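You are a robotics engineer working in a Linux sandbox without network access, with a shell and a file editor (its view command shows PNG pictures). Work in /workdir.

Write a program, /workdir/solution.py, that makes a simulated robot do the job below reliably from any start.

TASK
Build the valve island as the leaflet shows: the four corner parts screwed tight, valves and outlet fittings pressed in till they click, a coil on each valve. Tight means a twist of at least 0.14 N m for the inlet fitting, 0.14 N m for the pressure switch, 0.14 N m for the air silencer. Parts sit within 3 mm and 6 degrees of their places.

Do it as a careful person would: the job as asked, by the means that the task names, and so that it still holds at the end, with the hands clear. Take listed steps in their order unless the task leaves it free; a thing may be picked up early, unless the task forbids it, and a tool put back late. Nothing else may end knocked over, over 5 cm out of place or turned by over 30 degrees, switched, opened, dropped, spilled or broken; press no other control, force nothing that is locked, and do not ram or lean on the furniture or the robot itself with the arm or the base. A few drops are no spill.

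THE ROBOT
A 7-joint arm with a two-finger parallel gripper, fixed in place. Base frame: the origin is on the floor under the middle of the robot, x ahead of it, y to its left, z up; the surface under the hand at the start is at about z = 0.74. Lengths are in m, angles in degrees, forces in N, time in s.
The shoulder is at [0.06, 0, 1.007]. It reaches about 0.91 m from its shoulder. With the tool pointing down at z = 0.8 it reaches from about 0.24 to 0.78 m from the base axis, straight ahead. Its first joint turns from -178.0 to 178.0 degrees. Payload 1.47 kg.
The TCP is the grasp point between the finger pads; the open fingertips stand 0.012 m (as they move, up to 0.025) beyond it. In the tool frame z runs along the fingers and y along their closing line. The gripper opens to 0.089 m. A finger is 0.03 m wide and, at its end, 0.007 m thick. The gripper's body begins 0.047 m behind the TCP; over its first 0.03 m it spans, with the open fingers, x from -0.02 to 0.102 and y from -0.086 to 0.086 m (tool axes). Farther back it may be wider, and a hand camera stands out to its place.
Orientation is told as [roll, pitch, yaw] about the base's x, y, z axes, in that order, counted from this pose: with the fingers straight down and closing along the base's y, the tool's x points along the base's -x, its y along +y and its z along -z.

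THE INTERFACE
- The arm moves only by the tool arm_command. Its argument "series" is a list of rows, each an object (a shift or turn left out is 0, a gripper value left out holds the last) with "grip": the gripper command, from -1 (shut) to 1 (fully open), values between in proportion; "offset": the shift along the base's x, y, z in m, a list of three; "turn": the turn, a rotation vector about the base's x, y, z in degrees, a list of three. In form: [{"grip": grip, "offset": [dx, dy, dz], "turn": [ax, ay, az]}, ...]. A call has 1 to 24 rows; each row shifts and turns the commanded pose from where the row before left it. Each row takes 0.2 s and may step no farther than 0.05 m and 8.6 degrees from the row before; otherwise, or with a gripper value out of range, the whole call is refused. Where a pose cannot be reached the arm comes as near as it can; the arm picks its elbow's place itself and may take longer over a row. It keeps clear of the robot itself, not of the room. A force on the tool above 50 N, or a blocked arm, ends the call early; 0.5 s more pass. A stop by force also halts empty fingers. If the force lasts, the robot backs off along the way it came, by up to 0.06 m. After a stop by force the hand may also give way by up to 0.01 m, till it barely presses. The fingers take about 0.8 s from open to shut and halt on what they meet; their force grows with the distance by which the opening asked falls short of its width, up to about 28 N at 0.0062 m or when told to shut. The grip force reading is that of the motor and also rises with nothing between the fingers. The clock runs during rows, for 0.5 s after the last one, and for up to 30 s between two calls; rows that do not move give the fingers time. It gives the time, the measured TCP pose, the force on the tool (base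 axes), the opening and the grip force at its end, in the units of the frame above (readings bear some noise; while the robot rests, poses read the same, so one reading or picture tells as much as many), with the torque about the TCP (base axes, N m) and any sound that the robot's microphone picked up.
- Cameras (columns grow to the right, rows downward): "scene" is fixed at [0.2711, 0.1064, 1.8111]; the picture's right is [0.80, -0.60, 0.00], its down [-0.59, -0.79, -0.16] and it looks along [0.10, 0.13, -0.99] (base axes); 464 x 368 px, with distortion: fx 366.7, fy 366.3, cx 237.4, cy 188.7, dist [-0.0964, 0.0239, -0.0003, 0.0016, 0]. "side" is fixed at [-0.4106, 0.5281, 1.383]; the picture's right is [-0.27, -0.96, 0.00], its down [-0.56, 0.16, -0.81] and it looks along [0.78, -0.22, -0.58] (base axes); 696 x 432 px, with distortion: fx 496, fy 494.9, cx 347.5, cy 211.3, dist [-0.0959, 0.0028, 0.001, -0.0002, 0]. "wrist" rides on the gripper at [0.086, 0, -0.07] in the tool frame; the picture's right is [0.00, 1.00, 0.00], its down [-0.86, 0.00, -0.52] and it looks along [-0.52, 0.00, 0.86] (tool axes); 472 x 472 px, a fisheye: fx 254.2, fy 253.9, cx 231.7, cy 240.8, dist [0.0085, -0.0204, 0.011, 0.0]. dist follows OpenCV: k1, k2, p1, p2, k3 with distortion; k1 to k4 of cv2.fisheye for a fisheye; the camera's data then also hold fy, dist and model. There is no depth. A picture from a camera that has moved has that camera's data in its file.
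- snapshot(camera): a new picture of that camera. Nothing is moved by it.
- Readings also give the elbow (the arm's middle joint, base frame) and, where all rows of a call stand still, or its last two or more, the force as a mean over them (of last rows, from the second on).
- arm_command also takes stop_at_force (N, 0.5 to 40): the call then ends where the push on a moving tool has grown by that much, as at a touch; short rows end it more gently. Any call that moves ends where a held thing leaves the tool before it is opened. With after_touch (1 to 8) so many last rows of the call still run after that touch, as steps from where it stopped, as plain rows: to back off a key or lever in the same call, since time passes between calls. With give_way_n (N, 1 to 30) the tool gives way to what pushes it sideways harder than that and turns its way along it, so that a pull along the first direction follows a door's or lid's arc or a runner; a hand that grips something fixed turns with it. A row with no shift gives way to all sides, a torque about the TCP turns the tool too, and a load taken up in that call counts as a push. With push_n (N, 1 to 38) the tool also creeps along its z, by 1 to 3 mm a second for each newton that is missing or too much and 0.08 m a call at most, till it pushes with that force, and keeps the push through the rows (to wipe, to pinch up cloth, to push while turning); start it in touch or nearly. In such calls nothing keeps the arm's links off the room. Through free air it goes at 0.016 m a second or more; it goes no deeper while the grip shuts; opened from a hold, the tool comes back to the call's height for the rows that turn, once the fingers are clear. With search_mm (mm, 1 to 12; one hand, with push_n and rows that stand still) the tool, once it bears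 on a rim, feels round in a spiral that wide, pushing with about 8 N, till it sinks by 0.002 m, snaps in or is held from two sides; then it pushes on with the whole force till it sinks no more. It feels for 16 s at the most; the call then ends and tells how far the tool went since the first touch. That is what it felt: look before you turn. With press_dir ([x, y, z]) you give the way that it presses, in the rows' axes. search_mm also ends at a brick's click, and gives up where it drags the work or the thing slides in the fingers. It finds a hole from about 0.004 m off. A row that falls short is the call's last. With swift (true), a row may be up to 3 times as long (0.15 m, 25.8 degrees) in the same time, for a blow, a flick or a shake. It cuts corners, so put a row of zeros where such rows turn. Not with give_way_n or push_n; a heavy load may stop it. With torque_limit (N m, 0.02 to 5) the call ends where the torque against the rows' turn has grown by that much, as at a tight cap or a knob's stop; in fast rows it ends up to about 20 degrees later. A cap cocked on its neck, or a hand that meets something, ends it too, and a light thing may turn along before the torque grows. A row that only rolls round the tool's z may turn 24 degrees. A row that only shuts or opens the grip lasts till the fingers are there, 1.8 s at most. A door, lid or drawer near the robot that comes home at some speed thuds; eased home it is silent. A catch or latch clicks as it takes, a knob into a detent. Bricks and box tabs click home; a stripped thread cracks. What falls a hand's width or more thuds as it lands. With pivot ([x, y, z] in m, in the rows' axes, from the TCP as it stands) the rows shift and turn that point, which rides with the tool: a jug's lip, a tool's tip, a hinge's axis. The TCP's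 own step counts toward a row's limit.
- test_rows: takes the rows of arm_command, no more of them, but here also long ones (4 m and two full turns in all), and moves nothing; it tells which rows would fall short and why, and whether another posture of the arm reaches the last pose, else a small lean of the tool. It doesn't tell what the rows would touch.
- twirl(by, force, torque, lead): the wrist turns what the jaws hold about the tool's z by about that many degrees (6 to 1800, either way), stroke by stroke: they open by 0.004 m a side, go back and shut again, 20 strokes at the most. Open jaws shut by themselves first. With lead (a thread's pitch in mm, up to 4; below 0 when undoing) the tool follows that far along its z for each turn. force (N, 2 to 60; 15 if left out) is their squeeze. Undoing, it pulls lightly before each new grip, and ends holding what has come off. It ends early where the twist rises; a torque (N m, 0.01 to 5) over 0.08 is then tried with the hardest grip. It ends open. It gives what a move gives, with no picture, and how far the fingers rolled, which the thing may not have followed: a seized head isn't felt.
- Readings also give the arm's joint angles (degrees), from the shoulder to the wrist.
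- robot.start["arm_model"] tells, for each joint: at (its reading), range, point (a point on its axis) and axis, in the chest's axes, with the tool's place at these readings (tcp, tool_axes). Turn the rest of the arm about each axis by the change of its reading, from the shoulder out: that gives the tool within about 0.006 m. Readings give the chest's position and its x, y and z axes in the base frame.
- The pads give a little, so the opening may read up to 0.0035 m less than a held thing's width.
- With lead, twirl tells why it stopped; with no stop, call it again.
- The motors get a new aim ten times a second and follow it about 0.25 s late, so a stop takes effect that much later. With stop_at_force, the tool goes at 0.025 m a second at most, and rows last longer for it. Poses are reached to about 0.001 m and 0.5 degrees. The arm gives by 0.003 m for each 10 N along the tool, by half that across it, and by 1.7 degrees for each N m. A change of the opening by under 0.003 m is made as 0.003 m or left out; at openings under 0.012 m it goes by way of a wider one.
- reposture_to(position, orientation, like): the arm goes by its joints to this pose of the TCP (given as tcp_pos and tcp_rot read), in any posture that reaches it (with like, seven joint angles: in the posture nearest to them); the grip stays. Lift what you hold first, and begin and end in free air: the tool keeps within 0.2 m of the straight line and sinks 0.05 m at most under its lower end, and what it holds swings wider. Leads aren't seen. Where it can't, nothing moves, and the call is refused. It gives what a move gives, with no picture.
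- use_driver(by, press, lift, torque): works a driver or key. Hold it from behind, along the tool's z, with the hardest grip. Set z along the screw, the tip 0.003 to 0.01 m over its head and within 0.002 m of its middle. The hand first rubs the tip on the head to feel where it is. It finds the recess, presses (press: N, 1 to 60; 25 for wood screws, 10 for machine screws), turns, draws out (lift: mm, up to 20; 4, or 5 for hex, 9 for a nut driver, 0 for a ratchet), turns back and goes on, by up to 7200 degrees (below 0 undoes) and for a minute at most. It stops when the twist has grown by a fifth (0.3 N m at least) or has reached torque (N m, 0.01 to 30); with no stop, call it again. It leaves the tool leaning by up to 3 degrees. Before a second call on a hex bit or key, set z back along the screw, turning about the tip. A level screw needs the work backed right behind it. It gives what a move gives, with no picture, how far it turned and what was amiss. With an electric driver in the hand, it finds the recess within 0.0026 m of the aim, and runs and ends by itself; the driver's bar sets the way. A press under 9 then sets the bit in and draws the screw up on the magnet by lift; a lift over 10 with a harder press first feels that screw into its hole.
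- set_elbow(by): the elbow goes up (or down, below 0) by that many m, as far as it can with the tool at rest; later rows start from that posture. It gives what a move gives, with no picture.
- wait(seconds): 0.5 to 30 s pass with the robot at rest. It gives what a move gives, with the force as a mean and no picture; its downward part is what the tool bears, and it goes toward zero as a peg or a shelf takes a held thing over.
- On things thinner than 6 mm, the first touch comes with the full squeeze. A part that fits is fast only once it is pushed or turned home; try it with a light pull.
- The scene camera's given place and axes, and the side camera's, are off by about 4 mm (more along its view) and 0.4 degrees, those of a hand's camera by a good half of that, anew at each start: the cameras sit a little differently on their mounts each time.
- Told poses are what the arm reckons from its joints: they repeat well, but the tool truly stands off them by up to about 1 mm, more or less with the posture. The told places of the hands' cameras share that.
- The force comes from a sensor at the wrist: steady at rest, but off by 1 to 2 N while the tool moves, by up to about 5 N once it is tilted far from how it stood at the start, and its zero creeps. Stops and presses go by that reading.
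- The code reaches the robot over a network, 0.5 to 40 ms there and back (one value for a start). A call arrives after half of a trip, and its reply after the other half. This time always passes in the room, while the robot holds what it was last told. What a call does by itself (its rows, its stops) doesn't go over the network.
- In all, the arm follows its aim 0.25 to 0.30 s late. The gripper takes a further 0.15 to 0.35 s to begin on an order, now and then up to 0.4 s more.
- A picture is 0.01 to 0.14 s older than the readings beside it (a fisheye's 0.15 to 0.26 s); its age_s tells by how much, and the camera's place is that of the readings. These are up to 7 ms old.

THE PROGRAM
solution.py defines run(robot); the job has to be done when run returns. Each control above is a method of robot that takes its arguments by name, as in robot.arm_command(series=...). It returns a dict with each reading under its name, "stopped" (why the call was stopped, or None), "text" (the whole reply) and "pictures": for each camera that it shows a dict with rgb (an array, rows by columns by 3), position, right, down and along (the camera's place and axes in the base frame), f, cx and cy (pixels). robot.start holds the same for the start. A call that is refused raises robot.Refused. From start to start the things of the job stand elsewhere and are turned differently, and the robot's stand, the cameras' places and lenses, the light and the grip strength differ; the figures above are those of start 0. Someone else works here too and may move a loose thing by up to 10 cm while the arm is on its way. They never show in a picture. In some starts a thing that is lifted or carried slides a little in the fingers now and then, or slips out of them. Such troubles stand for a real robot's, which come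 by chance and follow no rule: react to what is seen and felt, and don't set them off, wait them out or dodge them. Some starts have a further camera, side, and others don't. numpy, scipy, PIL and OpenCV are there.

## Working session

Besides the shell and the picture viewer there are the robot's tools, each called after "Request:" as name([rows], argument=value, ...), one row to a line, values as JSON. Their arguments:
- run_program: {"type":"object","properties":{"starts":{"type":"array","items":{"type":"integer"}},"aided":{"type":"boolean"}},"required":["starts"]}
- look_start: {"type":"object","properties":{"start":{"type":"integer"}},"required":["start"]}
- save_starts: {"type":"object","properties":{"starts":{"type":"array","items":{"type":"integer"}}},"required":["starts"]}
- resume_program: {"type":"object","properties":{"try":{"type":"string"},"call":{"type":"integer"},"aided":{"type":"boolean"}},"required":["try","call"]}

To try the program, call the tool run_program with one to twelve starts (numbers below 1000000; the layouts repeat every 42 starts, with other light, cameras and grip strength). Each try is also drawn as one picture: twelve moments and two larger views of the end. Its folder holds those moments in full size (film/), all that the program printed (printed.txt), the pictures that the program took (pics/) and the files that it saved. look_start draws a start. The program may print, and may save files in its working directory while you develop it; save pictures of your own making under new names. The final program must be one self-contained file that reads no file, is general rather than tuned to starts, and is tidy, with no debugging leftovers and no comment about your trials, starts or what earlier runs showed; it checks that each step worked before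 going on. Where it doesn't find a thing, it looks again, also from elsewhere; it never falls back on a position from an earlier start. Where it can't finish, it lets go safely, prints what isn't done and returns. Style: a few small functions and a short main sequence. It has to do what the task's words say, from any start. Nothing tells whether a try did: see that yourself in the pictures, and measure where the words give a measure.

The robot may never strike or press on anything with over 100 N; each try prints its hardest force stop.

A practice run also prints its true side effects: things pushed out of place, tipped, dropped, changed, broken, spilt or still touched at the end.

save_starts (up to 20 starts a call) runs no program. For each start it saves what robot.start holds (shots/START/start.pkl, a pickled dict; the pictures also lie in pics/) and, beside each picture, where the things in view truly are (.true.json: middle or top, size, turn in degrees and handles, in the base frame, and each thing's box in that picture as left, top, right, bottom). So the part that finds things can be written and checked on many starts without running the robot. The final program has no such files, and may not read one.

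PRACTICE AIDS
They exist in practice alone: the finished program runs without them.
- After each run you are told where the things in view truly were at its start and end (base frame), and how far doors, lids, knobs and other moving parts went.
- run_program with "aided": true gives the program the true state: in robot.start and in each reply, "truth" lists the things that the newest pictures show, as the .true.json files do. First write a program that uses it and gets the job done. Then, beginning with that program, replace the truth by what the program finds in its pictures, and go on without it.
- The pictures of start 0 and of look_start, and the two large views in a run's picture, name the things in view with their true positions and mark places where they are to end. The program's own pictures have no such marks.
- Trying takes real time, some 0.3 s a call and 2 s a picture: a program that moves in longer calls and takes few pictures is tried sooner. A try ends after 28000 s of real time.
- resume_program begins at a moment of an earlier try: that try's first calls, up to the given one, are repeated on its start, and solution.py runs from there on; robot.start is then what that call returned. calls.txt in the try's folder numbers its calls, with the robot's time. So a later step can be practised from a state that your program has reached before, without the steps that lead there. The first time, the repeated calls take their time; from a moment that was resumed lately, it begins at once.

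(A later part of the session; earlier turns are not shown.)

```bash
cd /workdir; cat src/a_geo.py src/b_view.py
```

```text
"""Builds the valve island from wrist-camera pictures. Lengths are in mm, angles in degrees."""
from collections import namedtuple
from functools import cached_property, lru_cache

import cv2
import numpy as np
from scipy.ndimage import map_coordinates
from scipy.spatial.transform import Rotation

def log(*a): pass  #DEV
# ---------------------------------------------------------------- geometry

X, Y, Z = np.eye(3)
FINGERS_DOWN = np.diag([-1.0, 1.0, -1.0])


def unit(v):
    return v / (np.linalg.norm(v, axis=-1, keepdims=True) + 1e-12)


def turn(vector):
    """Rotation matrices from rotation vectors in degrees."""
    vector = np.asarray(vector, float)
    flat = Rotation.from_rotvec(vector.reshape(-1, 3), degrees=True).as_matrix()
    return flat.reshape(vector.shape + (3,))


def about(axis, angle):
    return turn(np.multiply.outer(angle, axis))


def swing(a, b):
    """The shortest rotation that takes direction a to direction b."""
    axis = np.cross(a, b) + 1e-9 * np.cross(a, [0.6, 0.8, 0])
    angle = np.degrees(np.arccos(np.clip(np.sum(a * b, -1, keepdims=True), -1, 1)))
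    return turn(axis / (np.linalg.norm(axis, axis=-1, keepdims=True) + 1e-30) * angle)


def pose(p=(0, 0, 0), R=np.eye(3)):
    p = np.asarray(p, float)
    T = np.zeros(np.broadcast_shapes(p.shape[:-1], R.shape[:-2]) + (4, 4))
    T[..., :3, :3], T[..., :3, 3], T[..., 3, 3] = R, p, 1
    return T


def apply(T, points):
    return points @ np.swapaxes(T[..., :3, :3], -1, -2) + T[..., None, :3, 3]


def spot(T, point):
    return T[..., :3, :3] @ np.asarray(point, float) + T[..., :3, 3]


def grid(*axes):
    return np.stack(np.meshgrid(*axes, indexing="ij"), -1).reshape(-1, len(axes)).astype(float)


def spread(half, step):
    """Evenly spaced values that fill the range from -half to half."""
    n = max(1, round(2 * half / step))
    return ((np.arange(n) + 0.5) / n * 2 - 1) * half


def directions(n):
    z, angle = spread(1, 2 / n), np.arange(n) * 2.39996
    return np.c_[np.sqrt(1 - z * z) * np.cos(angle), np.sqrt(1 - z * z) * np.sin(angle), z]


# ---------------------------------------------------------------- shapes

# Colours as fractions of a tray's white, then how widely their brightness and their hue vary.
COLOURS = {
    "table": (0.55, 0.585, 0.575, 0.26, 0.025), "white": (0.92, 0.92, 0.92, 0.18, 0.025), "plate": (0.85, 0.85, 0.88, 0.25, 0.03),
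    "steel": (0.68, 0.67, 0.64, 0.5, 0.04), "shade": (0.54, 0.53, 0.5, 0.2, 0.03), "black": (0.25, 0.25, 0.25, 0.4, 0.05), "orange": (0.9, 0.48, 0.25, 0.25, 0.07),
    "blue": (0.26, 0.39, 0.7, 0.3, 0.07), "green": (0.27, 0.5, 0.3, 0.3, 0.06), "red": (0.72, 0.26, 0.24, 0.3, 0.06),
    "teal": (0.21, 0.5, 0.53, 0.3, 0.06), "purple": (0.48, 0.35, 0.63, 0.3, 0.05), "yellow": (0.93, 0.79, 0.28, 0.2, 0.08),
    "brass": (0.55, 0.42, 0.15, 0.35, 0.07), "bronze": (0.59, 0.49, 0.38, 0.35, 0.04), "copper": (0.56, 0.35, 0.19, 0.4, 0.07),
    "hand": (0.08, 0.08, 0.08, 0.4, 0.1),
}
NAMES = list(COLOURS)
NEUTRAL = _, WHITE, PLATE, STEEL, SHADE = list(range(5))
PALETTE, SHADING = np.hsplit(np.array(list(COLOURS.values())), [3])
SIGHTS = directions(300)


class Shape:
    """Rods and blocks along z. A piece is (colour, z0, z1, radius or half sides[, x, y])."""

    def __init__(self, *pieces, step=2.0):
        self.pieces = pieces = [(*piece, 0, 0)[:6] for piece in pieces]
        self.step = step
        self.colour = np.array([NAMES.index(p[0]) for p in pieces])
        self.round = np.array([np.isscalar(p[3]) for p in pieces])
        self.centre = np.array([(x, y, (z0 + z1) / 2) for _, z0, z1, _, x, y in pieces], float)
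        self.half = np.array([(*np.broadcast_to(size, 2), (z1 - z0) / 2) for _, z0, z1, size, _, _ in pieces], float)

    def __getstate__(self): return {k: v for k, v in self.__dict__.items() if k not in ("skin", "hull")}  #DEV
    def plus(self, other, at):
        """This shape with another one standing at a point of it."""
        moved = [(colour, z0 + at[2], z1 + at[2], size, x + at[0], y + at[1]) for colour, z0, z1, size, x, y in other.pieces]
        return Shape(*self.pieces, *moved, step=self.step)

    @cached_property
    def middle(self):
        volumes = self.half.prod(1)
        return volumes @ self.centre / volumes.sum()

    def rim(self, k, step):
        """Points and outward normals round the cross-section of a piece."""
        a, b, _ = self.half[k]
        if self.round[k]:
            normals = about(Z, spread(180, min(24, np.degrees(step / a)))) @ X
            return a * normals, normals
        ends, sides = grid(spread(a, step), [-b, b], [0]), grid([-a, a], spread(b, step), [0])
        return np.vstack([ends, sides]), np.vstack([np.sign(ends) * Y, np.sign(sides) * X])

    @cached_property
    def hull(self):
        """Points all over the outside, for collision checks."""
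        found = []
        for k, (centre, (a, b, c)) in enumerate(zip(self.centre, self.half)):
            step = max(self.step, min(a, b, c) / 1.5)
            rim, heights = self.rim(k, step)[0], np.linspace(-c, c, int(2 * c / step) + 2)
            if not self.round[k]:
                rim = np.vstack([rim, grid([-a, a], [-b, b], [0])])
            found += [centre + rim + z * Z for z in heights] + [centre + rim / 2 + z * Z for z in (-c, c)]
        return np.vstack(found)

    @cached_property
    def skin(self):
        """For each of the SIGHTS: evenly spread points that show from there, their colours and the area of each."""
        middle, thing = (self.hull.min(0) + self.hull.max(0)) / 2, Thing("", np.eye(4), self)
        radius, n = np.linalg.norm(self.hull - middle, axis=1).max(), np.arange(1500)
        disc = radius * np.sqrt(n / len(n))[:, None] * np.c_[np.cos(2.39996 * n), np.sin(2.39996 * n), 0 * n]
        points, colours, areas = [], [], []
        for sight in SIGHTS:
            eye = middle + 250 * sight
            rays = middle + disc @ swing(Z, sight).T - eye
            depth, piece, colour = cast([thing], eye, rays)
            hits = np.flatnonzero(piece >= 0)
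            chosen = hits[np.argsort(colour[hits], kind="stable")][np.linspace(0, len(hits) - 1, 120).astype(int)]
            points.append(eye + rays[chosen] * depth[chosen, None])
            colours.append(colour[chosen])
            areas.append(np.pi * radius ** 2 * len(hits) / len(n) / len(chosen))
        return np.array(points), np.array(colours), np.array(areas)

    def lit(self, T, points, colour):
        """The colours of points on the shape at pose T: a white block is in shade except where it faces up."""
        if SHADE not in self.colour:
            return colour
        block = (self.colour == SHADE).argmax()
        normals = np.trunc((points - self.centre[block]) / self.half[block] * 1.001)
        return np.where((colour == SHADE) & (np.sum(normals * T[..., None, 2, :3], -1) > 0.5), WHITE, colour)

    def edges(self, eye):
        """Points, tangents and piece numbers of all lines that may show as edges from the eye."""
        found = []
        for k, (centre, (a, b, c)) in enumerate(zip(self.centre, self.half)):
            points, normals = self.rim(k, self.step)
            found += [(centre + points + z * Z, np.cross(Z, normals), k) for z in ([c] if c < 0.5 else [-c, c])]
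            if c >= 1:
                ray = eye - centre
                angle = np.arctan2(ray[1], ray[0]) + np.arccos(min(1, a / (np.hypot(*ray[:2]) + 1e-9))) * np.array([-1, 1])
                corners = a * np.c_[np.cos(angle), np.sin(angle), [0, 0]] if self.round[k] else grid([-a, a], [-b, b], [0])
                points = (corners[:, None] + np.outer(spread(c, self.step), Z)).reshape(-1, 3)
                found.append((centre + points, 0 * points + Z, k))
        return (np.vstack([f[0] for f in found]), np.vstack([f[1] for f in found]),
                np.concatenate([np.full(len(f[0]), f[2]) for f in found]))


class Thing:
    def __init__(self, kind, T, shape=None):
        self.kind, self.T, self.shape = kind, T, shape or SHAPES[kind]
        self.family = kind.split(" ")[-1]

    @property
    def middle(self):
        return spot(self.T, self.shape.middle)


def cast(things, eye, rays):
    """Follows rays to the first piece they meet: gives distance (in ray lengths), piece number and colour."""
    R = np.concatenate([np.repeat(t.T[None, :3, :3], len(t.shape.half), 0) for t in things])
    centre = np.concatenate([apply(t.T, t.shape.centre) for t in things]) - eye
    half, rod, colour = (np.concatenate([getattr(t.shape, name) for t in things]) for name in ("half", "round", "colour"))
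    middle = unit(rays.mean(0))
    cone = np.arccos(np.clip(unit(rays) @ middle, -1, 1)).max()
    size = np.linalg.norm(half, axis=1) / np.linalg.norm(centre, axis=1)
    near = np.flatnonzero((np.arccos(unit(centre) @ middle) < cone + np.arcsin(np.minimum(size, 1))) | (size > 1))
    near = np.union1d(near, [0])
    o, d, half = -(centre[near, None] @ R[near]), rays @ R[near] + 1e-9, half[near, None]
    enter, leave = -o / d - np.abs(half / d), -o / d + np.abs(half / d)
    a, b = d[..., 0] ** 2 + d[..., 1] ** 2, o[..., 0] * d[..., 0] + o[..., 1] * d[..., 1]
    square = b * b - a * (o[..., 0] ** 2 + o[..., 1] ** 2 - half[..., 0] ** 2)
    root = np.sign(square) * np.sqrt(np.abs(square))
    enter = np.maximum(enter[..., 2], np.where(rod[near, None], (-b - root) / a, enter[..., :2].max(-1)))
    leave = np.minimum(leave[..., 2], np.where(rod[near, None], (-b + root) / a, leave[..., :2].min(-1)))
    depth = np.where((enter < leave) & (enter > 0), enter, np.inf)
    first, depth = near[depth.argmin(0)], depth.min(0)
    return depth, np.where(depth < np.inf, first, -1), np.where(depth < np.inf, colour[first], 0)


def fitting(colour):
    return Shape(("steel", 0, 9, 5), ("steel", 9, 14, 7), (colour, 14, 29.3, 7))


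def valve(colour):
    return Shape(("black", 0, 9, 3.5, 0, 12), ("black", 0, 9, 5, 0, -12), ("black", 9, 15.5, (11, 27)),
                 (colour, 15.5, 42.5, (11, 27)), ("steel", 42.5, 69, 4, 0, 12), ("yellow", 42.5, 43.4, 3, 0, -15), step=2.5)


STATIONS = (-63, -21, 21, 63)
RINGS = [(colour, x, y) for colour, y in (("orange", 52), ("blue", -52)) for x in STATIONS]
SHAPES = {
    "silencer": Shape(("brass", 0, 9, 5), ("brass", 9, 17, 11.8), ("bronze", 17, 33, 10.6), ("bronze", 33, 49, 10.1)),
    "inlet": Shape(("steel", 0, 9, 5), ("steel", 9, 27, 12), ("steel", 27, 34.3, 10.8), ("purple", 34.3, 38.5, 10.4)),
    "switch": Shape(("steel", 0, 9, 5), ("steel", 9, 20, 12), ("teal", 20, 52, 12)),
    "orange fitting": fitting("orange"), "blue fitting": fitting("blue"),
    "green valve": valve("green"), "white valve": valve("shade"), "red valve": valve("red"),
    "coil": Shape(("black", 0, 8.7, 11), ("copper", 8.7, 13.3, 11), ("black", 13.3, 22, 11)),
    "manifold": Shape(("plate", -27, 0, (135, 68)), *[(colour, 0, 0.02, 9.6, x, y) for colour, x, y in RINGS],
                      *[("plate", 0, 0.04, 7.8, x, y) for _, x, y in RINGS], step=8),
    "tray": Shape(("white", -16, 0, (130, 140)), step=10),
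    "leaflet": Shape(("white", -3, 0, (210, 148.5), 0, 148.5), step=10),
}
TABLE = 740.0
RESTING = {"manifold": pose([0, 0, TABLE + 27]), "tray": pose([0, 0, TABLE + 16]),
           "leaflet": pose([0, 0, TABLE + 4], about(X, 60))}


def fingertip(width):
    """How far the fingertips stand beyond the TCP."""
    return np.sqrt(55.0 ** 2 - (width / 2 - 8.9) ** 2) - 30


@lru_cache(None)
def hand(width, whole=True):
    """The fingers in tool axes; the whole hand also has the gripper's body and the camera."""
    tip, inner = fingertip(width), width / 2
    finger = [(tip - 40, tip, 15.3, 0, 7), (tip - 40, tip - 11, 9, 7, 13), (tip - 47, tip - 34, 16, 0, 22),
              (tip - 57, tip - 47, 18, -4, 38), (-70, tip - 57, 18, -inner, min(53, 88 - inner))]
    fingers = [("hand", z0, z1, (half, (y1 - y0) / 2), 0, side * (inner + (y0 + y1) / 2))
               for z0, z1, half, y0, y1 in finger for side in (-1, 1)]
    body = [("hand", -100, -47, (31, 55), 5, 0), ("hand", -150, -100, (42, 57)), ("hand", -250, -150, 52),
            ("hand", -120, -73, (19, 25), -43, 0), ("hand", -125, -75, (22, 10), 52, 0), ("hand", -90, -46, (21, 20), 86, 0)]
    return Shape(*fingers, *(body if whole else []), step=3)


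# ---------------------------------------------------------------- pictures


def tool_pose(reading):
    R = Rotation.from_euler("xyz", reading["tcp_rot"], degrees=True).as_matrix() @ FINGERS_DOWN
    return pose(np.array(reading["tcp_pos"]) * 1000, R)


MOUNT = pose([85.7, 0, -70.3], np.array([[0, -0.8558, -0.5173], [1, 0, 0], [0, -0.5173, 0.8558]]))


class Camera:
    """The wrist camera: its lens, the errors of its told pose and its white balance."""

    def __init__(self, data):
        self.focal, self.centre = np.array([data["f"], data["fy"]]), np.array([data["cx"], data["cy"]])
        self.bend = np.r_[data["dist"][::-1], 1]
        self.offsets, self.offset, self.correction, self.white = [], np.zeros(3), np.eye(4), np.full(3, 180.0)


class View:
    """One wrist picture with the pose at which it was taken."""

    def __init__(self, camera, reading, data):
        self.camera, self.raw = camera, data["rgb"]
        self.told = pose(np.array(data["position"]) * 1000, np.array([data["right"], data["down"], data["along"]]).T)
        camera.offsets.append((self.told - tool_pose(reading) @ MOUNT)[:3, 3])
        camera.offset = np.mean(camera.offsets[:8], 0)
        self.hand = Thing("hand", pose(-camera.offset) @ self.told @ np.linalg.inv(MOUNT), hand(round(reading["width"] * 1000), False))
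        self.rgb = cv2.GaussianBlur(self.raw.astype(np.float32), (0, 0), 0.6)

    @property
    def T(self):
        T = self.told @ self.camera.correction
        T[:3, 3] -= self.camera.offset
        return T

    @property
    def eye(self):
        return self.T[:3, 3]

    def project(self, points):
        T = self.T
        q = (points - T[:3, 3]) @ T[:3, :3]
        r = np.hypot(q[..., 0], q[..., 1]) + 1e-9
        angle = np.minimum(np.arctan2(r, q[..., 2]), 1.3)
        scale = angle * np.polyval(self.camera.bend, angle * angle) / r
        return q[..., :2] * scale[..., None] * self.camera.focal + self.camera.centre

    def rays(self, pixels):
        xy = (pixels - self.camera.centre) / self.camera.focal
        r = np.linalg.norm(xy, axis=-1, keepdims=True)
        angle = r / np.polyval(self.camera.bend, r * r)
        return np.concatenate([unit(xy) * np.sin(angle), np.cos(angle)], -1) @ self.T[:3, :3].T

    def shows(self, pixels):
        """Whether pixels lie in the lens's circle and above the gripper's body."""
        u, v = pixels[..., 0], pixels[..., 1]
        return (u > 3) & (u < 468) & (v > 3) & (v < 385) & (np.linalg.norm(pixels - self.camera.centre, axis=-1) < 265)

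    def sample(self, pixels):
        return np.stack([map_coordinates(self.rgb[..., c], [pixels[..., 1], pixels[..., 0]], order=1, mode="nearest")
                         for c in range(3)], -1) / self.camera.white


def match_edges(thing, view, others, reach, pieces=None):
    """Looks for the thing's edges within reach pixels of where they should show.

    Gives the model points, the pixels found, the edge normals and the weights of the matches."""
    eye = view.eye
    local, tangent, piece = thing.shape.edges(spot(np.linalg.inv(thing.T), eye))
    rays = apply(thing.T, local) - eye
    distance = np.linalg.norm(rays, axis=1)
    aside = unit(np.cross(tangent @ thing.T[:3, :3].T, rays)) * distance[:, None] / 450
    pairs = np.vstack([rays + aside, rays - aside])
    depth, hit, colour = cast([thing, view.hand, *others], eye, pairs)
    colour = thing.shape.lit(thing.T, apply(np.linalg.inv(thing.T), eye + pairs * np.minimum(depth, 9)[:, None]), colour)
    depth, hit, colour = (a.reshape(2, -1) for a in (depth, hit, colour))
    pixel = view.project(eye + rays)
    change = PALETTE[colour[0]] - PALETTE[colour[1]]
    tinted = np.isin(colour, NEUTRAL, invert=True).any(0)
    usable = ((hit == piece).any(0) & ((depth.min(0) - 1) * distance > -5) & view.shows(pixel)
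              & (np.linalg.norm(change, axis=1) > 0.2) & (colour != NAMES.index("hand")).all(0)
              & (tinted | (colour != STEEL).all(0)))
    if pieces is not None:
        usable &= np.isin(piece, pieces)
    local, pixel, change = local[usable], pixel[usable], change[usable]
    normal = unit(view.project(eye + (rays + aside)[usable]) - pixel)
    steps = np.arange(-np.ceil(reach) - 1, np.ceil(reach) + 1.1, 0.5)
    profile = np.einsum("nsc,nc->ns", view.sample(pixel[:, None] + steps[:, None] * normal[:, None]), unit(change))
    slope, steps = profile[:, 2:] - profile[:, :-2], steps[1:-1]
    left, middle, right = slope[:, :-2], slope[:, 1:-1], slope[:, 2:]
    peaks = np.where((middle >= left) & (middle >= right), np.maximum(middle, 0), 0)
    best = np.arange(len(peaks)), (peaks * np.exp(-(steps[1:-1] / reach) ** 2)).argmax(1)
    shift = steps[1:-1][best[1]] + np.clip((right - left)[best] / (4 * (2 * middle - left - right)[best] + 1e-9), -0.25, 0.25)
    weight = np.clip(peaks[best] / np.linalg.norm(change, axis=1) / 0.12, 0, 1) ** 2
    return local, pixel + shift[:, None] * normal, normal, weight


def misfit(T, views, matches):
    """Distances in pixels between the model's edges and the matched ones."""
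    return np.concatenate([np.sum((view.project(apply(T, local)) - pixel) * normal, 1)
                           for view, (local, pixel, normal, _) in zip(views, matches)])


def nudged(T, step, centre=(0, 0, 0), axes=np.eye(3)):
    """A pose shifted by step[:3] and turned by step[3:] about one of its points."""
    R = turn(step[..., 3:] @ axes.T) @ T[..., :3, :3]
    return pose(spot(T, centre) + step[..., :3] @ axes.T - R @ np.asarray(centre, float), R)


def fit(thing, views, others, freedom, reaches=(4, 2, 1.5), pieces=None, axes=np.eye(3), camera=None):
    """Moves the thing onto its edges in the views, within the given six spreads; a camera is calibrated along with it.

    Gives the share of the expected edges that were found."""
    start, centre, mount = thing.T, thing.shape.middle, camera and camera.correction
    freedom = np.r_[freedom, [2, 2, 2, 0.3, 0.3, 0.3] if camera else []]
    free = np.flatnonzero(freedom)
    values = np.zeros(len(free))

    def errors(values):
        step = np.zeros(12)
        step[free] = values * freedom[free]
        thing.T = nudged(start, step[:6], centre, axes)
        if camera:
            camera.correction = nudged(mount, step[6:])
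        return misfit(thing.T, views, matches)

    for reach in reaches:
        matches = [match_edges(thing, view, others, reach, pieces) for view in views]
        weight = np.concatenate([m[3] for m in matches])
        if len(weight) < 8:
            return 0.0
        for _ in range(4):
            error = errors(values)
            slopes = np.stack([(errors(values + 1e-3 * e) - error) / 1e-3 for e in np.eye(len(free))], 1)
            pull = slopes.T * weight / (1 + (error / (0.3 * reach)) ** 2) ** 2
            values = values - np.linalg.solve(pull @ slopes + np.eye(len(free)), pull @ error + values)
        error = errors(values)
    return float(np.mean(weight * np.exp(-error ** 2)))


def climb(score, poses, spreads, centre=(0, 0, 0), keep=8, rounds=6, tries=30):
    """Improves the best of many poses by ever smaller random steps. Gives poses and scores, best first."""
    values = np.concatenate([score(poses[i:i + 4000]) for i in range(0, len(poses), 4000)])
    best = np.argsort(-values)[:keep]
    poses, random = poses[best], np.random.default_rng(0)
    for k in range(rounds):
        steps = random.normal(size=(tries, 6)) * spreads * 0.7 ** k
        steps[0] = 0
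        trials = nudged(poses[:, None], steps, centre)
        values = score(trials.reshape(-1, 4, 4)).reshape(len(poses), tries)
        poses = trials[np.arange(len(poses)), values.argmax(1)]
    order = np.argsort(-values.max(1))
    return poses[order], values.max(1)[order]


# ---------------------------------------------------------------- finding the manifold, the trays and the leaflet


def outline_score(kind, views, band=7):
    """Scores poses by how much brighter the picture is just inside the thing's top edge than just outside it."""
    shape = SHAPES[kind]
    (a, b, c), centre = shape.half[0], shape.centre[0]
    side = np.repeat([X, Y, -X, -Y], 6, 0)
    rim = centre + c * Z + (side + np.cross(Z, side) * np.tile(spread(1, 1 / 3), 4)[:, None]) * [a, b, 0]
    points = np.vstack([rim - band * side, rim + (band + c) * side])
    pictures = []
    for view in views:
        light = np.log(cv2.GaussianBlur(view.rgb.mean(2), (0, 0), 1.5) + 9)
        pixels = grid(np.arange(0, 472, 4), np.arange(0, 472, 4))[:, ::-1]
        clear = view.shows(pixels) & (cast([view.hand], view.eye, view.rays(pixels))[1] < 0)
        clear = cv2.erode(clear.reshape(118, 118).astype(np.uint8), np.ones((3, 3))).repeat(4, 0).repeat(4, 1)
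        pictures.append(np.where(clear, light, np.nan))

    def score(poses):
        total, seen = 0, 0
        for view, light in zip(views, pictures):
            u, v = np.moveaxis(view.project(apply(poses, points)).round().astype(int).clip(0, 471), -1, 0)
            contrast = (light[v, u][:, :24] - light[v, u][:, 24:]).clip(-0.25, 0.25) * 4
            total, seen = total + np.nan_to_num(contrast), seen + np.isfinite(contrast)
        return (total / (seen + 0.2)).mean(1)
    return score


def flat_poses(kind, frame, xs, ys, yaws):
    x, y, yaw = grid(xs, ys, yaws).T
    return frame @ pose(np.c_[x, y, 0 * x], about(Z, yaw)) @ RESTING[kind]


SLIDING = (20, 20, 0, 0, 0, 10)
RING_PIECES = range(1, 17)


def find_manifold(views, frame, shape, others=()):
    """The manifold somewhere round the frame's origin: a bright slab whose orange and blue rings fit."""
    span = np.arange(-192, 193, 12)
    poses, _ = climb(outline_score("manifold", views), flat_poses("manifold", frame, span, span, np.arange(0, 180, 6)),
                     (6, 6, 0, 0, 0, 3), keep=12)
    tried = []
    for T in poses:
        if all(np.linalg.norm(T[:3, 3] - thing.T[:3, 3]) > 15 for _, thing in tried):
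            for half_turn in (0, 180):
                thing = Thing("manifold", T @ pose(R=about(Z, half_turn)), shape)
                fit(thing, views, others, SLIDING, (6, 3), [0])
                tried.append((fit(thing, views, others, SLIDING, (3, 2, 1.5), RING_PIECES), thing))
    return max(tried, key=lambda pair: pair[0])


def find_slab(kind, views, frame, xs, ys, yaws, others):
    poses, _ = climb(outline_score(kind, views), flat_poses(kind, frame, xs, ys, yaws), (6, 6, 0, 0, 0, 2))
    thing = Thing(kind, poses[0])
    if fit(thing, views, others, SLIDING, (6, 3, 2)) < 0.2:
        raise Trouble(f"a {kind} was not found")
    return thing
```

```bash
cd /workdir; cat src/d_arm.py src/e_world.py
```

```text
# ---------------------------------------------------------------- moving

AXIS = np.array([60.0, 0.0, 0.0])
OPEN = 88.8


class Trouble(Exception):
    """A step that did not work out."""


class Relief:
    """The height of the highest thing over every square millimetre."""
    CORNER, SIZE = np.array([-500, -900]), (1700, 2100)

    def __init__(self, things, grow=0):
        self.z = np.full(self.SIZE, TABLE, np.float32)
        for thing in things:
            (x, y), patch = self.patch(thing.shape, thing.T.tobytes())
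            window = self.z[x:x + patch.shape[0], y:y + patch.shape[1]]
            np.maximum(window, patch, out=window)
        disc = cv2.getStructuringElement(cv2.MORPH_ELLIPSE if abs(grow) < 3 else cv2.MORPH_RECT, (2 * abs(grow) + 1,) * 2)
        self.z = cv2.dilate(self.z, disc) if grow >= 0 else cv2.erode(self.z, disc)

    @classmethod
    @lru_cache(60)
    def patch(cls, shape, packed_pose):
        thing = Thing("", np.frombuffer(packed_pose).reshape(4, 4), shape)
        hull = apply(thing.T, shape.hull)[:, :2] - cls.CORNER
        low, high = (np.clip(v, 0, cls.SIZE).astype(int) for v in (hull.min(0) - 1, hull.max(0) + 3))
        points = grid(np.arange(low[0], high[0]), np.arange(low[1], high[1]), [0]) + np.r_[cls.CORNER, 0]
        eye = points.mean(0) + 1e6 * Z
        depth = np.concatenate([cast([thing], eye, part - eye)[0] for part in np.array_split(points, len(points) // 5000 + 1)])
        return low, (1e6 * (1 - np.minimum(depth, 1))).reshape(high - low).astype(np.float32)

    def at(self, points):
        x, y = (np.clip(points[..., k] - self.CORNER[k] + 0.5, 0, self.SIZE[k] - 1).astype(int) for k in (0, 1))
        return self.z[x, y]

    def gap(self, points):
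        """How far each set of points stays above everything."""
        return (points[..., 2] - self.at(points)).min(-1)


def to_polar(T):
    """Azimuth, radius and height of tool poses, then yaw from the azimuth, roll and tilt."""
    x, y, z = np.moveaxis(T[..., :3, 3] - AXIS, -1, 0)
    azimuth = np.degrees(np.arctan2(y, x))
    yaw, roll, tilt = Rotation.from_matrix(T[..., :3, :3] @ FINGERS_DOWN).as_euler("ZXY", degrees=True).T
    return np.stack([azimuth, np.hypot(x, y), z, (yaw - azimuth) % 360, roll, tilt], -1)


def from_polar(values):
    azimuth, radius, z, yaw, roll, tilt = np.moveaxis(np.asarray(values, float), -1, 0)
    p = AXIS + about(Z, azimuth) @ X * radius[..., None] + np.multiply.outer(z, Z)
    return pose(p, about(Z, azimuth + yaw) @ about(X, roll) @ about(Y, tilt) @ FINGERS_DOWN)


def between(corners, step=47, angle=8.2):
    """Tool poses along a chain of polar corners, no more than a row apart."""
    poses = []
    for a, b in zip(corners[:-1], corners[1:]):
        fine = from_polar(np.linspace(a, b, 21))
        way = np.linalg.norm(np.diff(fine[:, :3, 3], axis=0), axis=1).max()
        roll = np.degrees(Rotation.from_matrix(fine[1:, :3, :3] @ fine[:-1, :3, :3].transpose(0, 2, 1)).magnitude()).max()
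        poses += list(from_polar(np.linspace(a, b, int(np.ceil(20 * max(way / step, roll / angle) - 1e-3)) + 1))[1:])
    return np.array(poses or [from_polar(corners[-1])])


class Kinematics:
    def __init__(self, start):
        model, chest, origin = start["arm_model"], np.array(start["chest axes"]).T, np.array(start["chest position"])
        self.at, self.limits = np.array(model["at"]), np.array(model["range"]).T
        self.points, self.axes = (np.array(model["point"]) @ chest.T + origin) * 1000, unit(np.array(model["axis"]) @ chest.T)
        self.tool = pose((chest @ model["tcp"] + origin) * 1000, chest @ np.array(model["tool_axes"]).T)

    def forward(self, q):
        T, points, axes = np.tile(np.eye(4), (len(q), 1, 1)), [], []
        for point, axis, angle in zip(self.points, self.axes, (q - self.at).T):
            points.append(spot(T, point))
            axes.append(T[:, :3, :3] @ axis)
            R = about(axis, angle)
            T = T @ pose(point - R @ point, R)
        return T @ self.tool, np.stack(points, 1), np.stack(axes, 1)

    def solve(self, poses):
        """Joint angles with the elbow up, a strain (infinite where out of reach) and points round the wrist."""
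        wrist, polar = poses[:, :3, 3] - 230 * poses[:, :3, 2] - AXIS, to_polar(poses)
        q = np.tile([0.0, 10, 0, 105, 0, 65, 0], (len(poses), 1))
        q[:, 0] = np.degrees(np.arctan2(wrist[:, 1], wrist[:, 0]))
        q[:, 6] = 180 - polar[:, 3]
        moving = [0, 1, 3, 4, 5, 6]
        for _ in range(16):
            T, points, axes = self.forward(q)
            twist = Rotation.from_matrix(poses[:, :3, :3] @ T[:, :3, :3].transpose(0, 2, 1)).as_rotvec()
            error = np.hstack([(poses - T)[:, :3, 3] / 300, twist])
            J = np.concatenate([np.cross(axes, T[:, None, :3, 3] - points) / 300, axes], 2)[:, moving]
            step = np.linalg.solve(J @ J.transpose(0, 2, 1) + 1e-3 * np.eye(6), J @ error[..., None])[..., 0]
            q[:, moving] += np.degrees(step / np.maximum(1, np.abs(step).max(1, keepdims=True) / 0.4))
        excess = np.c_[(np.abs(q[:, 6]) - 125) / 40, (np.abs(q[:, 4]) - 60) / 50, (45 - q[:, 5]) / 30,
                       (q[:, 5] - 115) / 25, (55 - q[:, 3]) / 22, (q[:, 3] - 145) / 22].clip(0)
        fine = (np.linalg.norm(error, axis=1) < 3e-3) & (excess.max(1) < 1)
        joints = np.stack([points[:, 6], points[:, 5], 0.7 * points[:, 5] + 0.3 * points[:, 3]], 1)
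        return q, np.where(fine, (excess ** 2).sum(1), np.inf), (joints[:, :, None] + 60 * directions(20)).reshape(len(q), -1, 3)


class Arm:
    """Moves the tool through poses and keeps the newest reading."""

    def __init__(self, robot):
        self.robot, self.reading, self.aim = robot, robot.start, tool_pose(robot.start)
        self.kinematics, self.heard = Kinematics(robot.start), ""

    @property
    def T(self):
        return tool_pose(self.reading)

    @property
    def width(self):
        return self.reading["width"] * 1000

    @property
    def force(self):
        return np.array(self.reading.get("mean force", self.reading["contact_force"]))

    def call(self, name, **arguments):
        """Calls a control that leaves the arm wherever it ends."""
        self.reading = getattr(self.robot, name)(**arguments)
        self.aim = self.T
        return self.reading

    def follow(self, poses, width=None, rest=0, **options):
        """Steps through the poses; gives the reason if that ended early."""
        rows = []
        for T in poses:
            twist = Rotation.from_matrix(T[:3, :3] @ self.aim[:3, :3].T).as_rotvec(degrees=True)
            rows.append({"offset": ((T - self.aim)[:3, 3] / 1000).tolist(), "turn": twist.tolist()})
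            self.aim = T
        rows += [{} for _ in range(rest)]
        if width is not None:
            rows[0]["grip"] = float(np.clip(2 * width / OPEN - 1, -1, 1))
        for first in range(0, len(rows), 24):
            self.reading = self.robot.arm_command(series=rows[first:first + 24], **options)
            self.heard += self.reading["text"].partition("heard")[2].split("\n")[0]
            if self.reading["stopped"] or "out of reach" in self.reading["text"]:
                self.aim = self.T
                return self.reading["stopped"] or "out of reach"
        return None

    def shift(self, by, step=40, **options):
        n = int(np.linalg.norm(by) / step) + 1
        return self.follow(pose(np.outer(np.arange(1, n + 1) / n, by)) @ self.aim, **options)

    def grip(self, width):
        self.follow([], width, rest=1)

    def raise_elbow(self):
        """Undoes the elbow's drift to the side."""
        q = self.kinematics.solve(self.aim[None])[0]
        sag = self.kinematics.forward(q)[1][0, 3, 2] - self.reading["elbow"][2] * 1000
        if sag > 12:
            aim = self.aim
            self.call("set_elbow", by=min(0.3, sag / 1000))
            log("elbow", round(sag), self.reading["joint angles"][2], (self.T - aim)[:3, 3].round(1))  #DEV
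            self.follow([aim], rest=2)

    def repost(self, T):
        """Goes to a pose in free air by the joints, ending with the elbow up."""
        q = self.kinematics.solve(T[None])[0][0]
        angles = Rotation.from_matrix(T[:3, :3] @ FINGERS_DOWN).as_euler("xyz", degrees=True)
        self.call("reposture_to", position=(T[:3, 3] / 1000).tolist(), orientation=angles.tolist(), like=q.tolist())

    def route(self, start, goal, relief, points):
        """Poses from start to goal that carry the points (tool axes) over everything, or None."""
        a, b = to_polar(start), to_polar(goal)
        hubs = [np.r_[v[0], np.clip(v[1], 300, 600), v[2], np.clip(v[3], 35, 325), 0, 0] for v in (a, b)]
        upright = np.abs(np.r_[a[4:], b[4:]]).max() < 20 or abs(a[3] - b[3]) < 40
        for middle in ([[], hubs] if upright else [hubs]):
            corners = np.array([a, *middle, b])
            lift = max(0, 8 - relief.gap(apply(between(corners, 14, 4), points)).min())
            poses = between(np.vstack([a, corners + lift * np.eye(6)[2], b]) if lift else corners)
            q, strain, wrist = self.kinematics.solve(poses)
            if np.isfinite(strain[min(2, len(poses) - 1):]).all() and relief.gap(wrist).min() > 0 and poses[:, 2, 3].max() < 1150:
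                return poses
        return None


# ---------------------------------------------------------------- looking round


def work_azimuth(data):
    """Roughly where the coloured parts lie, from the fixed camera's picture."""
    rgb = data["rgb"] + 10.0
    tint = np.log(rgb / np.median(rgb.reshape(-1, 3), 0))
    tint -= tint.mean(2, keepdims=True)
    v, u = np.nonzero((np.ptp(tint, axis=2) > 0.6) & ((tint[..., 0] > 0) | (np.abs(tint[..., 1] - tint[..., 2]) > 0.3)))
    rays = np.c_[(u - data["cx"]) / data["f"], (v - data["cy"]) / data["f"], 1 + 0 * u]
    rays, eye = rays @ np.array([data["right"], data["down"], data["along"]]), np.array(data["position"]) * 1000
    x, y, _ = (eye + rays * (TABLE - eye[2]) / rays[:, 2:] - AXIS).T
    azimuths = np.degrees(np.arctan2(y, x))[np.abs(np.hypot(x, y) - 535) < 315]
    return np.mean(np.percentile(azimuths, [10, 90])) + 10 if len(azimuths) > 20 else None


class Cell:
    """The robot and what it knows of the things on the table."""

    def __init__(self, robot):
        self.robot, self.arm, self.camera = robot, Arm(robot), Camera(robot.start["pictures"]["wrist"])
        self.parts, self.trays, self.keep_out = [], [], []
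        self.manifold = self.leaflet = self.table = self.frame = self.held = None

    def things(self, *without):
        things = [self.manifold, self.leaflet, *self.trays, *self.parts]
        return [thing for thing in things if thing and thing not in without]

    def relief(self, grow, *without):
        return Relief(self.things(*without) + self.keep_out, grow)

    def ground(self):
        """What parts can rest on, a little shrunk to allow for errors."""
        return Relief([self.manifold, *self.trays, *self.keep_out[2:]], -2)

    def backdrop(self, view, *without):
        return Backdrop(view, [self.table, *self.things(*without), *self.keep_out])

    def snap(self):
        return View(self.camera, self.arm.reading, self.robot.snapshot(camera="wrist")["pictures"]["wrist"])

    def outline(self, width=None):
        """Points round the hand and what it holds, in tool axes."""
        points = hand(round(width or self.arm.width)).hull[::3]
        return np.vstack([points, apply(self.held.T, self.held.shape.hull)]) if self.held else points

    def go(self, goals, width=None):
        """Moves to the first of the goals that can be reached; gives its number."""
        relief, points = self.relief(9), self.outline(max(width or 0, self.arm.width))
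        for k, goal in enumerate(goals):
            poses = self.arm.route(self.arm.aim, goal, relief, points)
            if poses is not None:
                stopped = self.arm.follow(poses, width, rest=2)
                if stopped:
                    raise Trouble(f"the arm stopped on its way: {stopped}")
                self.arm.raise_elbow()
                return k
        raise Trouble("no free way")

    def look(self, point, distance, yaw=None, width=None):
        """A picture of a point from above, with the tool's yaw near the given or the present one."""
        azimuth, wanted = to_polar(pose(point))[0], to_polar(self.arm.aim)[3]
        wanted = wanted if yaw is None else (yaw - azimuth) % 360
        yaws, leans, extras = grid(np.r_[wanted, np.arange(40, 321, 20)], [0, 15, 30], [0, 25, 50, 100]).T
        lean = about(about(Z, azimuth) @ -Y, leans)
        R = lean @ about(Z, azimuth + yaws) @ FINGERS_DOWN
        goals = pose(point + lean @ Z * (distance + extras)[:, None] - R @ MOUNT[:3, 3], R)
        cost = np.abs(yaws - wanted) / 90 + leans / 10 + extras / 30 + self.arm.kinematics.solve(goals)[1]
        cost[self.relief(9).gap(apply(goals, self.outline(width))) < 8] = np.inf
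        self.go(goals[np.argsort(cost)[:min(12, np.isfinite(cost).sum())]], width)
        return self.snap()


def overview(cell, azimuth):
    """A picture from high over the table's front."""
    cell.go([from_polar([azimuth, 410, 1090, 90, 0, 0])], OPEN)
    return cell.snap()


def tray_white(trays, views):
    points = np.vstack([apply(tray.T, grid(spread(110, 20), spread(120, 20), [0])) for tray in trays])
    pixels = [view.project(points) for view in views]
    return np.median(np.vstack([view.sample(p[view.shows(p)]) * view.camera.white for view, p in zip(views, pixels)]), 0)


def surroundings(frame, leaflet):
    """Blocks round the bin, the partition and the leaflet's stand."""
    stand = Shape(*[("table", z, z + 20, (214, 156 - z * 0.577), 0, 150) for z in range(0, 240, 20)], step=50)
    return [Thing("aside", frame, Shape(("table", TABLE, 870, (100, 150), -250, 270), step=50)),
            Thing("aside", frame, Shape(("table", TABLE, 1300, (50, 300), -300, -100), step=50)),
            Thing("aside", leaflet.T @ pose(R=about(X, -60)) @ pose(-4 * Z), stand)]


def find_furniture(cell, guess):
    """Finds the manifold (searching from an azimuth), the leaflet, the trays and the table. Gives the views taken."""
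    shape = cell.manifold.shape if cell.manifold else SHAPES["manifold"]
    for azimuth in guess + np.array([0, 25, -25, 50, -50]):
        frame, views = pose(from_polar([azimuth, 460, 0, 0, 0, 0])[:3, 3], about(Z, azimuth - 90)), [overview(cell, azimuth)]
        quality, manifold = find_manifold(views, frame, shape)
        log("manifold", round(quality, 2), manifold.T[:3, 3].round(1))  #DEV
        if quality > 0.3:
            break
    else:
        raise Trouble("the manifold was not found")
    azimuth = to_polar(manifold.T)[0]
    views += [overview(cell, azimuth + offset) for offset in (-40, -15, 15, 40)]
    frame = pose(manifold.T[:3, 3] * [1, 1, 0], about(Z, azimuth - 90))
    yaws, span = np.arange(-44, 45, 4), np.arange(-210, 211, 14)
    leaflet = find_slab("leaflet", views, frame, span, np.arange(40, 310, 14), yaws, [manifold])
    trays = [find_slab("tray", views, frame, side * np.arange(170, 450, 14), span, yaws, [manifold, leaflet]) for side in (-1, 1)]
    left, right = (tray.T[:3, 3] for tray in trays)
    cell.manifold, cell.leaflet, cell.trays, cell.frame = manifold, leaflet, trays, pose(left * [1, 1, 0], swing(X, unit(right - left)))
    cell.camera.white = tray_white(trays, views)
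    cell.table, cell.keep_out = find_table(views, manifold.T[:3, 3]), surroundings(cell.frame, leaflet)
    return views


def calibrate(cell, views):
    """Corrects the camera's told pose on the manifold's rings, seen in the given views and from three sides."""
    manifold, azimuth = cell.manifold, to_polar(cell.manifold.T)[0]
    close = [cell.look(manifold.T[:3, 3] - about(Z, azimuth + yaw) @ X * 15, 180, azimuth + yaw) for yaw in (60, 180, 300)]
    for pieces, reaches in (([0], (6, 3)), (RING_PIECES, (4, 2, 1.5, 1.5))):
        quality = fit(manifold, views + close, cell.things(manifold), SLIDING, reaches, pieces, camera=cell.camera)
    if quality < 0.3:
        raise Trouble("the camera could not be calibrated")


def survey(cell, wanted, views):
    """Looks over the trays and the table round them and finds the wanted parts."""
    yaw = np.degrees(np.arctan2(*cell.frame[1::-1, 1])) + 180
    left, right = (tray.T[:3, 3] for tray in cell.trays)
    places = [(left, 150), (left, -50), (0.65 * left + 0.35 * right, -50), (0.65 * left + 0.35 * right, 110),
              (0.35 * left + 0.65 * right, 110), (0.35 * left + 0.65 * right, -50), (right, -50), (right, 170)]
    close = [cell.look(point + cell.frame[:3, 1] * back, 250, yaw, OPEN) for point, back in places]
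    cell.parts = []
    for thing in (cell.manifold, *cell.trays):
        fit(thing, views + close, cell.things(thing), (3, 3, 0, 0, 0, 1), (3, 1.5), RING_PIECES if thing is cell.manifold else None)
    cell.parts = find_parts(wanted, [cell.backdrop(view) for view in close], cell.ground(), cell.table, [])
    log("survey", len(cell.parts), "of", len(wanted), [(p.kind, p.middle.round().tolist(), round(p.T[2, 2], 2), round(p.quality, 2)) for p in cell.parts])  #DEV
```

```bash
cd /workdir; cat src/f_plan.py; cat dev.py
```

```text
# ---------------------------------------------------------------- planning grasps

# By family: the stretch of a part that takes the pads, and how far down it the fingertips reach for mounting.
GRIP_ZONE = {"fitting": (10, 29), "coil": (0, 22), "silencer": (19, 48), "switch": (21, 51), "inlet": (10, 38), "valve": (14, 42)}
TIP_LEVEL = {"fitting": 15, "coil": 6, "silencer": 24, "switch": 28, "inlet": 28, "valve": 26}

# T is the tool's pose in the part's frame; a square grasp meets two faces flat, so the part keeps its pose in the jaws.
Grasp = namedtuple("Grasp", "cost T width opening square")


def backed_off(T, distance):
    """Tool poses moved away from the table, square to the closing line."""
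    line = T[..., :3, 1]
    return pose(unit(Z - line * line[..., 2:]) * distance) @ T


def reachable(cell, poses, relief):
    """The arm's strain at tool poses and on the way to them; infinite where it cannot go."""
    _, strain, wrist = cell.arm.kinematics.solve(np.vstack([poses, backed_off(poses, 50)]))
    return np.where(relief.gap(wrist) > 0, strain, np.inf).reshape(2, -1).max(0)


def faces(part, line, square):
    """The points of a part (in its frame) that jaws closing along a line would meet, on either side."""
    low, high = GRIP_ZONE[part.family] if square or part.family == "valve" else (0, 99)
    hull = part.shape.hull[(part.shape.hull[:, 2] >= low) & (part.shape.hull[:, 2] <= high)]
    along = hull @ line
    return hull[along < along.min() + 1.2], hull[along > along.max() - 1.2]


def closing_lines(part):
    """Lines in the part's frame along which the jaws may close, each with whether that makes a square grasp."""
    up = part.T[2, :3]
    if part.family == "valve":
        square = sorted((line for line in (X, Y) if abs(line @ up) < 0.75), key=lambda line: abs(line @ up))
    elif abs(up[2]) > 0.96:
        return [(line, True) for line in about(Z, np.arange(0, 180, 15)) @ X]
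    else:
        square = about(Z, [0, -14, 14]) @ unit(np.cross(up, Z))
    level = about(up, np.arange(0, 180, 15)) @ unit(square[0] - up * (square[0] @ up))
    return [(line, True) for line in square] + [(line, False) for line in level if np.abs(square @ line[:, None]).max() < 0.98]


def grasps_along(part, line, square, play, relief):
    """Grasps that close along one line, open by play on either side and stay clear of the relief."""
    sides, tight = faces(part, line, square), 0.4 * (play < 5)
    middle, width = (sides[0].mean(0) + sides[1].mean(0)) / 2, (sides[1] @ line).max() - (sides[0] @ line).min()
    opening, tip = 2 * (np.abs((part.shape.hull - middle) @ line).max() + play), fingertip(round(width))
    if opening > OPEN:
        return []
    y = part.T[:3, :3] @ line
    z = unit(y * y[2] - Z)
    flip, tilt, slide = grid([0, 180], np.arange(-60, 61, 5 if square else 20), np.arange(-21, 22, 3)).T
    R = np.c_[np.cross(y, z), y, z] @ about(Z, flip) @ about(Y, tilt)
    T = pose(spot(part.T, middle) - R[:, :, 0] * slide[:, None] - R[:, :, 2] * (tip - 12), R)
    swept = np.vstack([hand(round(opening)).hull[::2], hand(round(width), False).hull[::3]])
    T = backed_off(T, np.maximum(0, 1.5 - relief.gap(apply(T, swept)))[:, None] / -z[2])
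    held = np.linalg.inv(T) @ part.T
    contacts = [apply(held, side) for side in sides]
    hold = np.min([np.clip(np.minimum(15 - np.abs(c[..., 0]), tip - c[..., 2]) / 3, 0, 1).mean(1) for c in contacts], 0)
    good = np.flatnonzero((hold > 0.2) & (apply(held, part.shape.hull)[..., 2].min(1) > tip - 56))
    for back in (0, 15, 35) if abs(y[2]) > 0.1 else ():
        good = good[relief.gap(apply(backed_off(T[good], back), swept)) > 1]
    cost = tight + 2 * (0.7 - hold).clip(0) + np.abs(slide) / 80 + np.abs(tilt) / 150 + abs(y[2]) + 0.5 * (not square)
    return [Grasp(cost[k], np.linalg.inv(held[k]), width, opening, square) for k in good]


def grasps(cell, part, only_square=False):
    """Ways to take a part from above as it lies, best first."""
    margins = [(6, cell.relief(3, part)), (3, cell.relief(1, part))]
    return feasible(cell, part, [grasp for line, square in closing_lines(part) if square or not only_square
                                 for margin in margins for grasp in grasps_along(part, line, square, *margin)])


def feasible(cell, part, found):
    strains = reachable(cell, part.T @ np.array([grasp.T for grasp in found]), cell.relief(3)) if found else []
    return sorted((g._replace(cost=g.cost + s) for g, s in zip(found, strains) if s < np.inf), key=lambda grasp: grasp.cost)


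def mounting_grasps(cell, part):
    """Grasps along an upright part's axis, best first."""
    lines = [X] if part.family == "valve" else about(Z, np.arange(0, 180, 15)) @ X
    width = np.ptp(part.shape.hull[part.shape.hull[:, 2] > TIP_LEVEL[part.family], 0])
    found = []
    for play, relief, extra in ((6, cell.relief(3, part), 0), (3, cell.relief(1, part), 0.4)):
        for y in np.vstack([lines, np.negative(lines)]):
            T = pose(Z * (TIP_LEVEL[part.family] + fingertip(round(width))), np.c_[np.cross(y, -Z), y, -Z])
            lift = max(0, 2 - relief.gap(apply(part.T @ T, hand(round(width + 2 * play)).hull)))
            if lift < 6:
                found.append(Grasp(extra + lift / 10, pose(lift * Z) @ T, width, width + 2 * play, True))
    return feasible(cell, part, found)


def free_spots(cell, part):
    """Places on the trays, between their rows of holes, where a part can be set down; best first, with their costs."""
    spots = np.vstack([apply(tray.T, grid([-60, 0, 60], np.arange(-100, 101, 40), [0])) for tray in cell.trays])
    others = np.array([other.middle for other in cell.parts if other is not part] + [cell.manifold.middle])
    room = np.linalg.norm((spots[:, None] - others)[..., :2], axis=2).min(1)
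    radius = np.linalg.norm((spots - AXIS)[:, :2], axis=1)
    cost = (np.abs(radius - 480) - 60).clip(0) / 150 + (80 - room).clip(0) / 40 + np.linalg.norm(spots - part.middle, axis=1) / 800
    best = [k for k in np.argsort(cost) if room[k] > 40][:8]
    return spots[best], cost[best]


def set_down_poses(cell, part, grasp, attitude):
    """Poses in which the part, so grasped, can be set down in an attitude (a rotation, free to yaw); best first."""
    spots, costs = free_spots(cell, part)
    k, yaw = grid(np.arange(len(spots)), np.arange(0, 360, 20)).T
    R = about(Z, yaw) @ attitude
    poses = pose(spots[k.astype(int)] - R @ part.shape.middle * [1, 1, 0] - Z * (part.shape.hull @ attitude[2]).min(), R)
    relief, tools = cell.relief(3, part), poses @ grasp.T
    clear = np.flatnonzero(relief.gap(apply(tools, hand(round(grasp.opening)).hull[::2])) > 1)
    cost = costs[k.astype(int)][clear] + (reachable(cell, tools[clear], relief) if len(clear) else 0)
    return [(c, T) for c, T in sorted(zip(cost, poses[clear]), key=lambda pair: pair[0]) if c < np.inf]


def best_move(cell, part, options, attitude_for, most=12):
    """The cheapest of the grasps that lets the part be set down in the attitude that goes with it, and where."""
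    ranked, moves = [], []
    for grasp in options:
        attitude = attitude_for(grasp)
        room = (apply(grasp.T, hand(round(grasp.opening)).hull) @ attitude[2]).min() - (part.shape.hull @ attitude[2]).min()
        lean = np.degrees(np.arccos(np.clip(-attitude[2] @ grasp.T[:3, 2], -1, 1)))
        if room > 1.2 and lean < 73:
            ranked.append((grasp.cost + max(0, 4 - room) / 8 + max(0, lean - 55) / 40, grasp, attitude))
    for cost, grasp, attitude in sorted(ranked, key=lambda entry: entry[0])[:most]:
        places = set_down_poses(cell, part, grasp, attitude)
        moves += [(cost + places[0][0], grasp, places)] if places else []
    return min(moves, key=lambda move: move[0], default=(np.inf, None, None))[1:]


def plan_standing_up(cell, part, options):
    """A grasp and a pose that stand the part upright on a tray; the grasp is None if there is none."""
    upward = np.array([Z, -Z]) if part.family == "coil" else [Z]
    grasp, places = best_move(cell, part, [g for g in options if g.square], lambda g: swing(min(upward, key=lambda up: up @ g.T[:3, 2]), Z))
    return grasp, places and places[0][1]


def plan_laying_down(cell, part, options):
    """A grasp and a pose that lay the part on a tray so that it can be stood up next."""
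    def lying(grasp):
        if part.T[2, 2] > -0.8:
            return at_rest(part, cell.ground())[:3, :3]
        across = np.cross(grasp.T[:3, 1], Z)
        return swing(-unit(across) * np.sign(across @ grasp.T[:3, 2] + 1e-6), Z)

    grasp, places = best_move(cell, part, options, lying, most=4)
    start = part.T
    try:
        for _, T in (places or [])[:18]:
            part.T = T
            if plan_standing_up(cell, part, grasps(cell, part, True))[0]:
                return grasp, T
    finally:
        part.T = start
    return None, None


def plan_move(cell, part, seat=None):
    """A grasp, and the pose in which to set the part down unless it can go straight to its seat; no grasp if stuck."""
    if seat is not None and part.T[2, 2] > 0.995:
        for grasp in mounting_grasps(cell, part):
            if seat_poses(cell, part, grasp, seat):
                return grasp, None
    options = grasps(cell, part)
    grasp, T = plan_standing_up(cell, part, options)
    return (grasp, T) if grasp else plan_laying_down(cell, part, options)


def seat_poses(cell, part, grasp, seat):
    """Poses of the part in its seat (in the manifold's frame) that leave room for the hand, best first."""
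    yaws = np.arange(0, 360, 15) if part.family != "valve" else np.zeros(1)
    poses, relief = seat @ pose(R=about(Z, yaws)), cell.relief(1, part)
    tools = cell.manifold.T @ poses @ grasp.T
    strain = reachable(cell, tools, relief)
    for play, extra in ((2.5, np.inf), (4.5, 0.5), (6.5, 0.3)):
        strain += np.where(relief.gap(apply(tools, hand(round(grasp.width + 2 * play)).hull)) > 2, 0, extra)
    lens = spot(np.linalg.inv(cell.manifold.T) @ tools, MOUNT[:3, 3])
    cost = strain + np.linalg.norm(lens[:, :2], axis=1) / 400
    return [poses[k] for k in np.argsort(cost) if cost[k] < np.inf]
import sys; sys.path.insert(0,'/workdir')
import json,pickle,glob,time,os
from main import *
import main
def old_view(png,cam):
    c=json.load(open(png[:-4]+'.json')); rgb=cv2.imread(png)[...,::-1].copy()
    return View(cam,{'tcp_pos':c['tcp'],'tcp_rot':c['rpy'],'width':c['width']},rgb)
def start_of(s): return pickle.load(open(f'/workdir/shots/{s}/start.pkl','rb'))
def yaw_of(T): return np.degrees(np.arctan2(T[1,0],T[0,0]))
def overlay(view,things,k=2,others=(),col=(0,255,255),all_edges=False):
    i=cv2.resize(view.raw[...,::-1],None,fx=k,fy=k,interpolation=cv2.INTER_CUBIC).copy()
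    for t in things:
        local,tan,piece=t.shape.edges(spot(np.linalg.inv(t.T),view.eye)); W=apply(t.T,local); rays=W-view.eye
        d,h,c=cast([t],view.eye,rays); ok=(d-1)*np.linalg.norm(rays,axis=1)>-1.5
        for u,v in view.project(W[ok]):
            u,v=int(round((u+.5)*k-.5)),int(round((v+.5)*k-.5))
            if 0<=u<i.shape[1]-1 and 0<=v<i.shape[0]-1: i[v:v+1+(k>1),u:u+1+(k>1)]=col
    return i
def sheet(ims,cols,out='/workdir/v/a.png'):
    h=max(i.shape[0] for i in ims); w=max(i.shape[1] for i in ims); rows=(len(ims)+cols-1)//cols
    M=np.zeros((h*rows,w*cols,3),np.uint8)
    for k,i in enumerate(ims): M[k//cols*h:k//cols*h+i.shape[0],k%cols*w:k%cols*w+i.shape[1]]=i
    cv2.imwrite(out,M)
from rec import read
def replay_views(folder):
    L=read(folder); cam=Camera(L[0][2]['pictures']['wrist']); V=[]; last=L[0][2]; notes=[]
    for n,kw,r in L[1:]:
        if n=='note': notes.append((len(V),r))
        elif n=='snapshot': V.append(View(cam,last,r['pictures']['wrist']))
        elif 'tcp_pos' in r: last=r
    F=[r for k,r in notes if r[0]=='furniture'][0]; cam.correction=F[3]
    return cam,V,[Thing(k,T) for k,T in F[1]],F[2],L
ALL=['silencer']*2+['inlet','switch']+['orange fitting']*4+['green valve']*2+['white valve','red valve']+['coil']*4+['blue fitting']*4
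def keepout(frame): return [Thing("aside", frame, Shape(("table", TABLE, 870, (100, 150), -250, 270), step=50)),Thing("aside", frame, Shape(("table", TABLE, 1300, (50, 300), -300, -100), step=50))]
def tilt_of(T): return np.degrees(np.arccos(np.clip(T[2,2],-1,1)))
def crop(view,things,p,half=45,size=200):
    u,v=view.project(p); h=int(half*254/np.linalg.norm(p-view.eye)); k=max(1,round(size/(2*h)))
    i=overlay(view,things,k); i=cv2.copyMakeBorder(i,h*k,h*k,h*k,h*k,0); u,v=int(np.clip(u,0,471)),int(np.clip(v,0,471))
    return cv2.resize(i[v*k:(v+2*h)*k,u*k:(u+2*h)*k],(size,size),interpolation=cv2.INTER_AREA)
class FakeRobot:
    def __init__(s,start): s.start=start
def cell_of(s,parts='fine'):
    cam,V,F,frame,L=replay_views(f'runs/012_start{s}')
    cam.white=tray_white(F[2:],V[:5])
    c=Cell(FakeRobot(L[0][2])); c.camera=cam; c.manifold,c.leaflet,*c.trays=F; c.frame=frame; c.keep_out=surroundings(frame,F[1]); c.views=V
    c.parts=[Thing(k,T) for k,T in pickle.load(open(f'v/{parts}{s}.pkl','rb'))]
    return c
def tdesc(T):
    p=to_polar(T); return f"r{p[1]:.0f} z{p[2]:.0f} yaw{p[3]:.0f} roll{p[4]:.0f} tilt{p[5]:.0f}"
```

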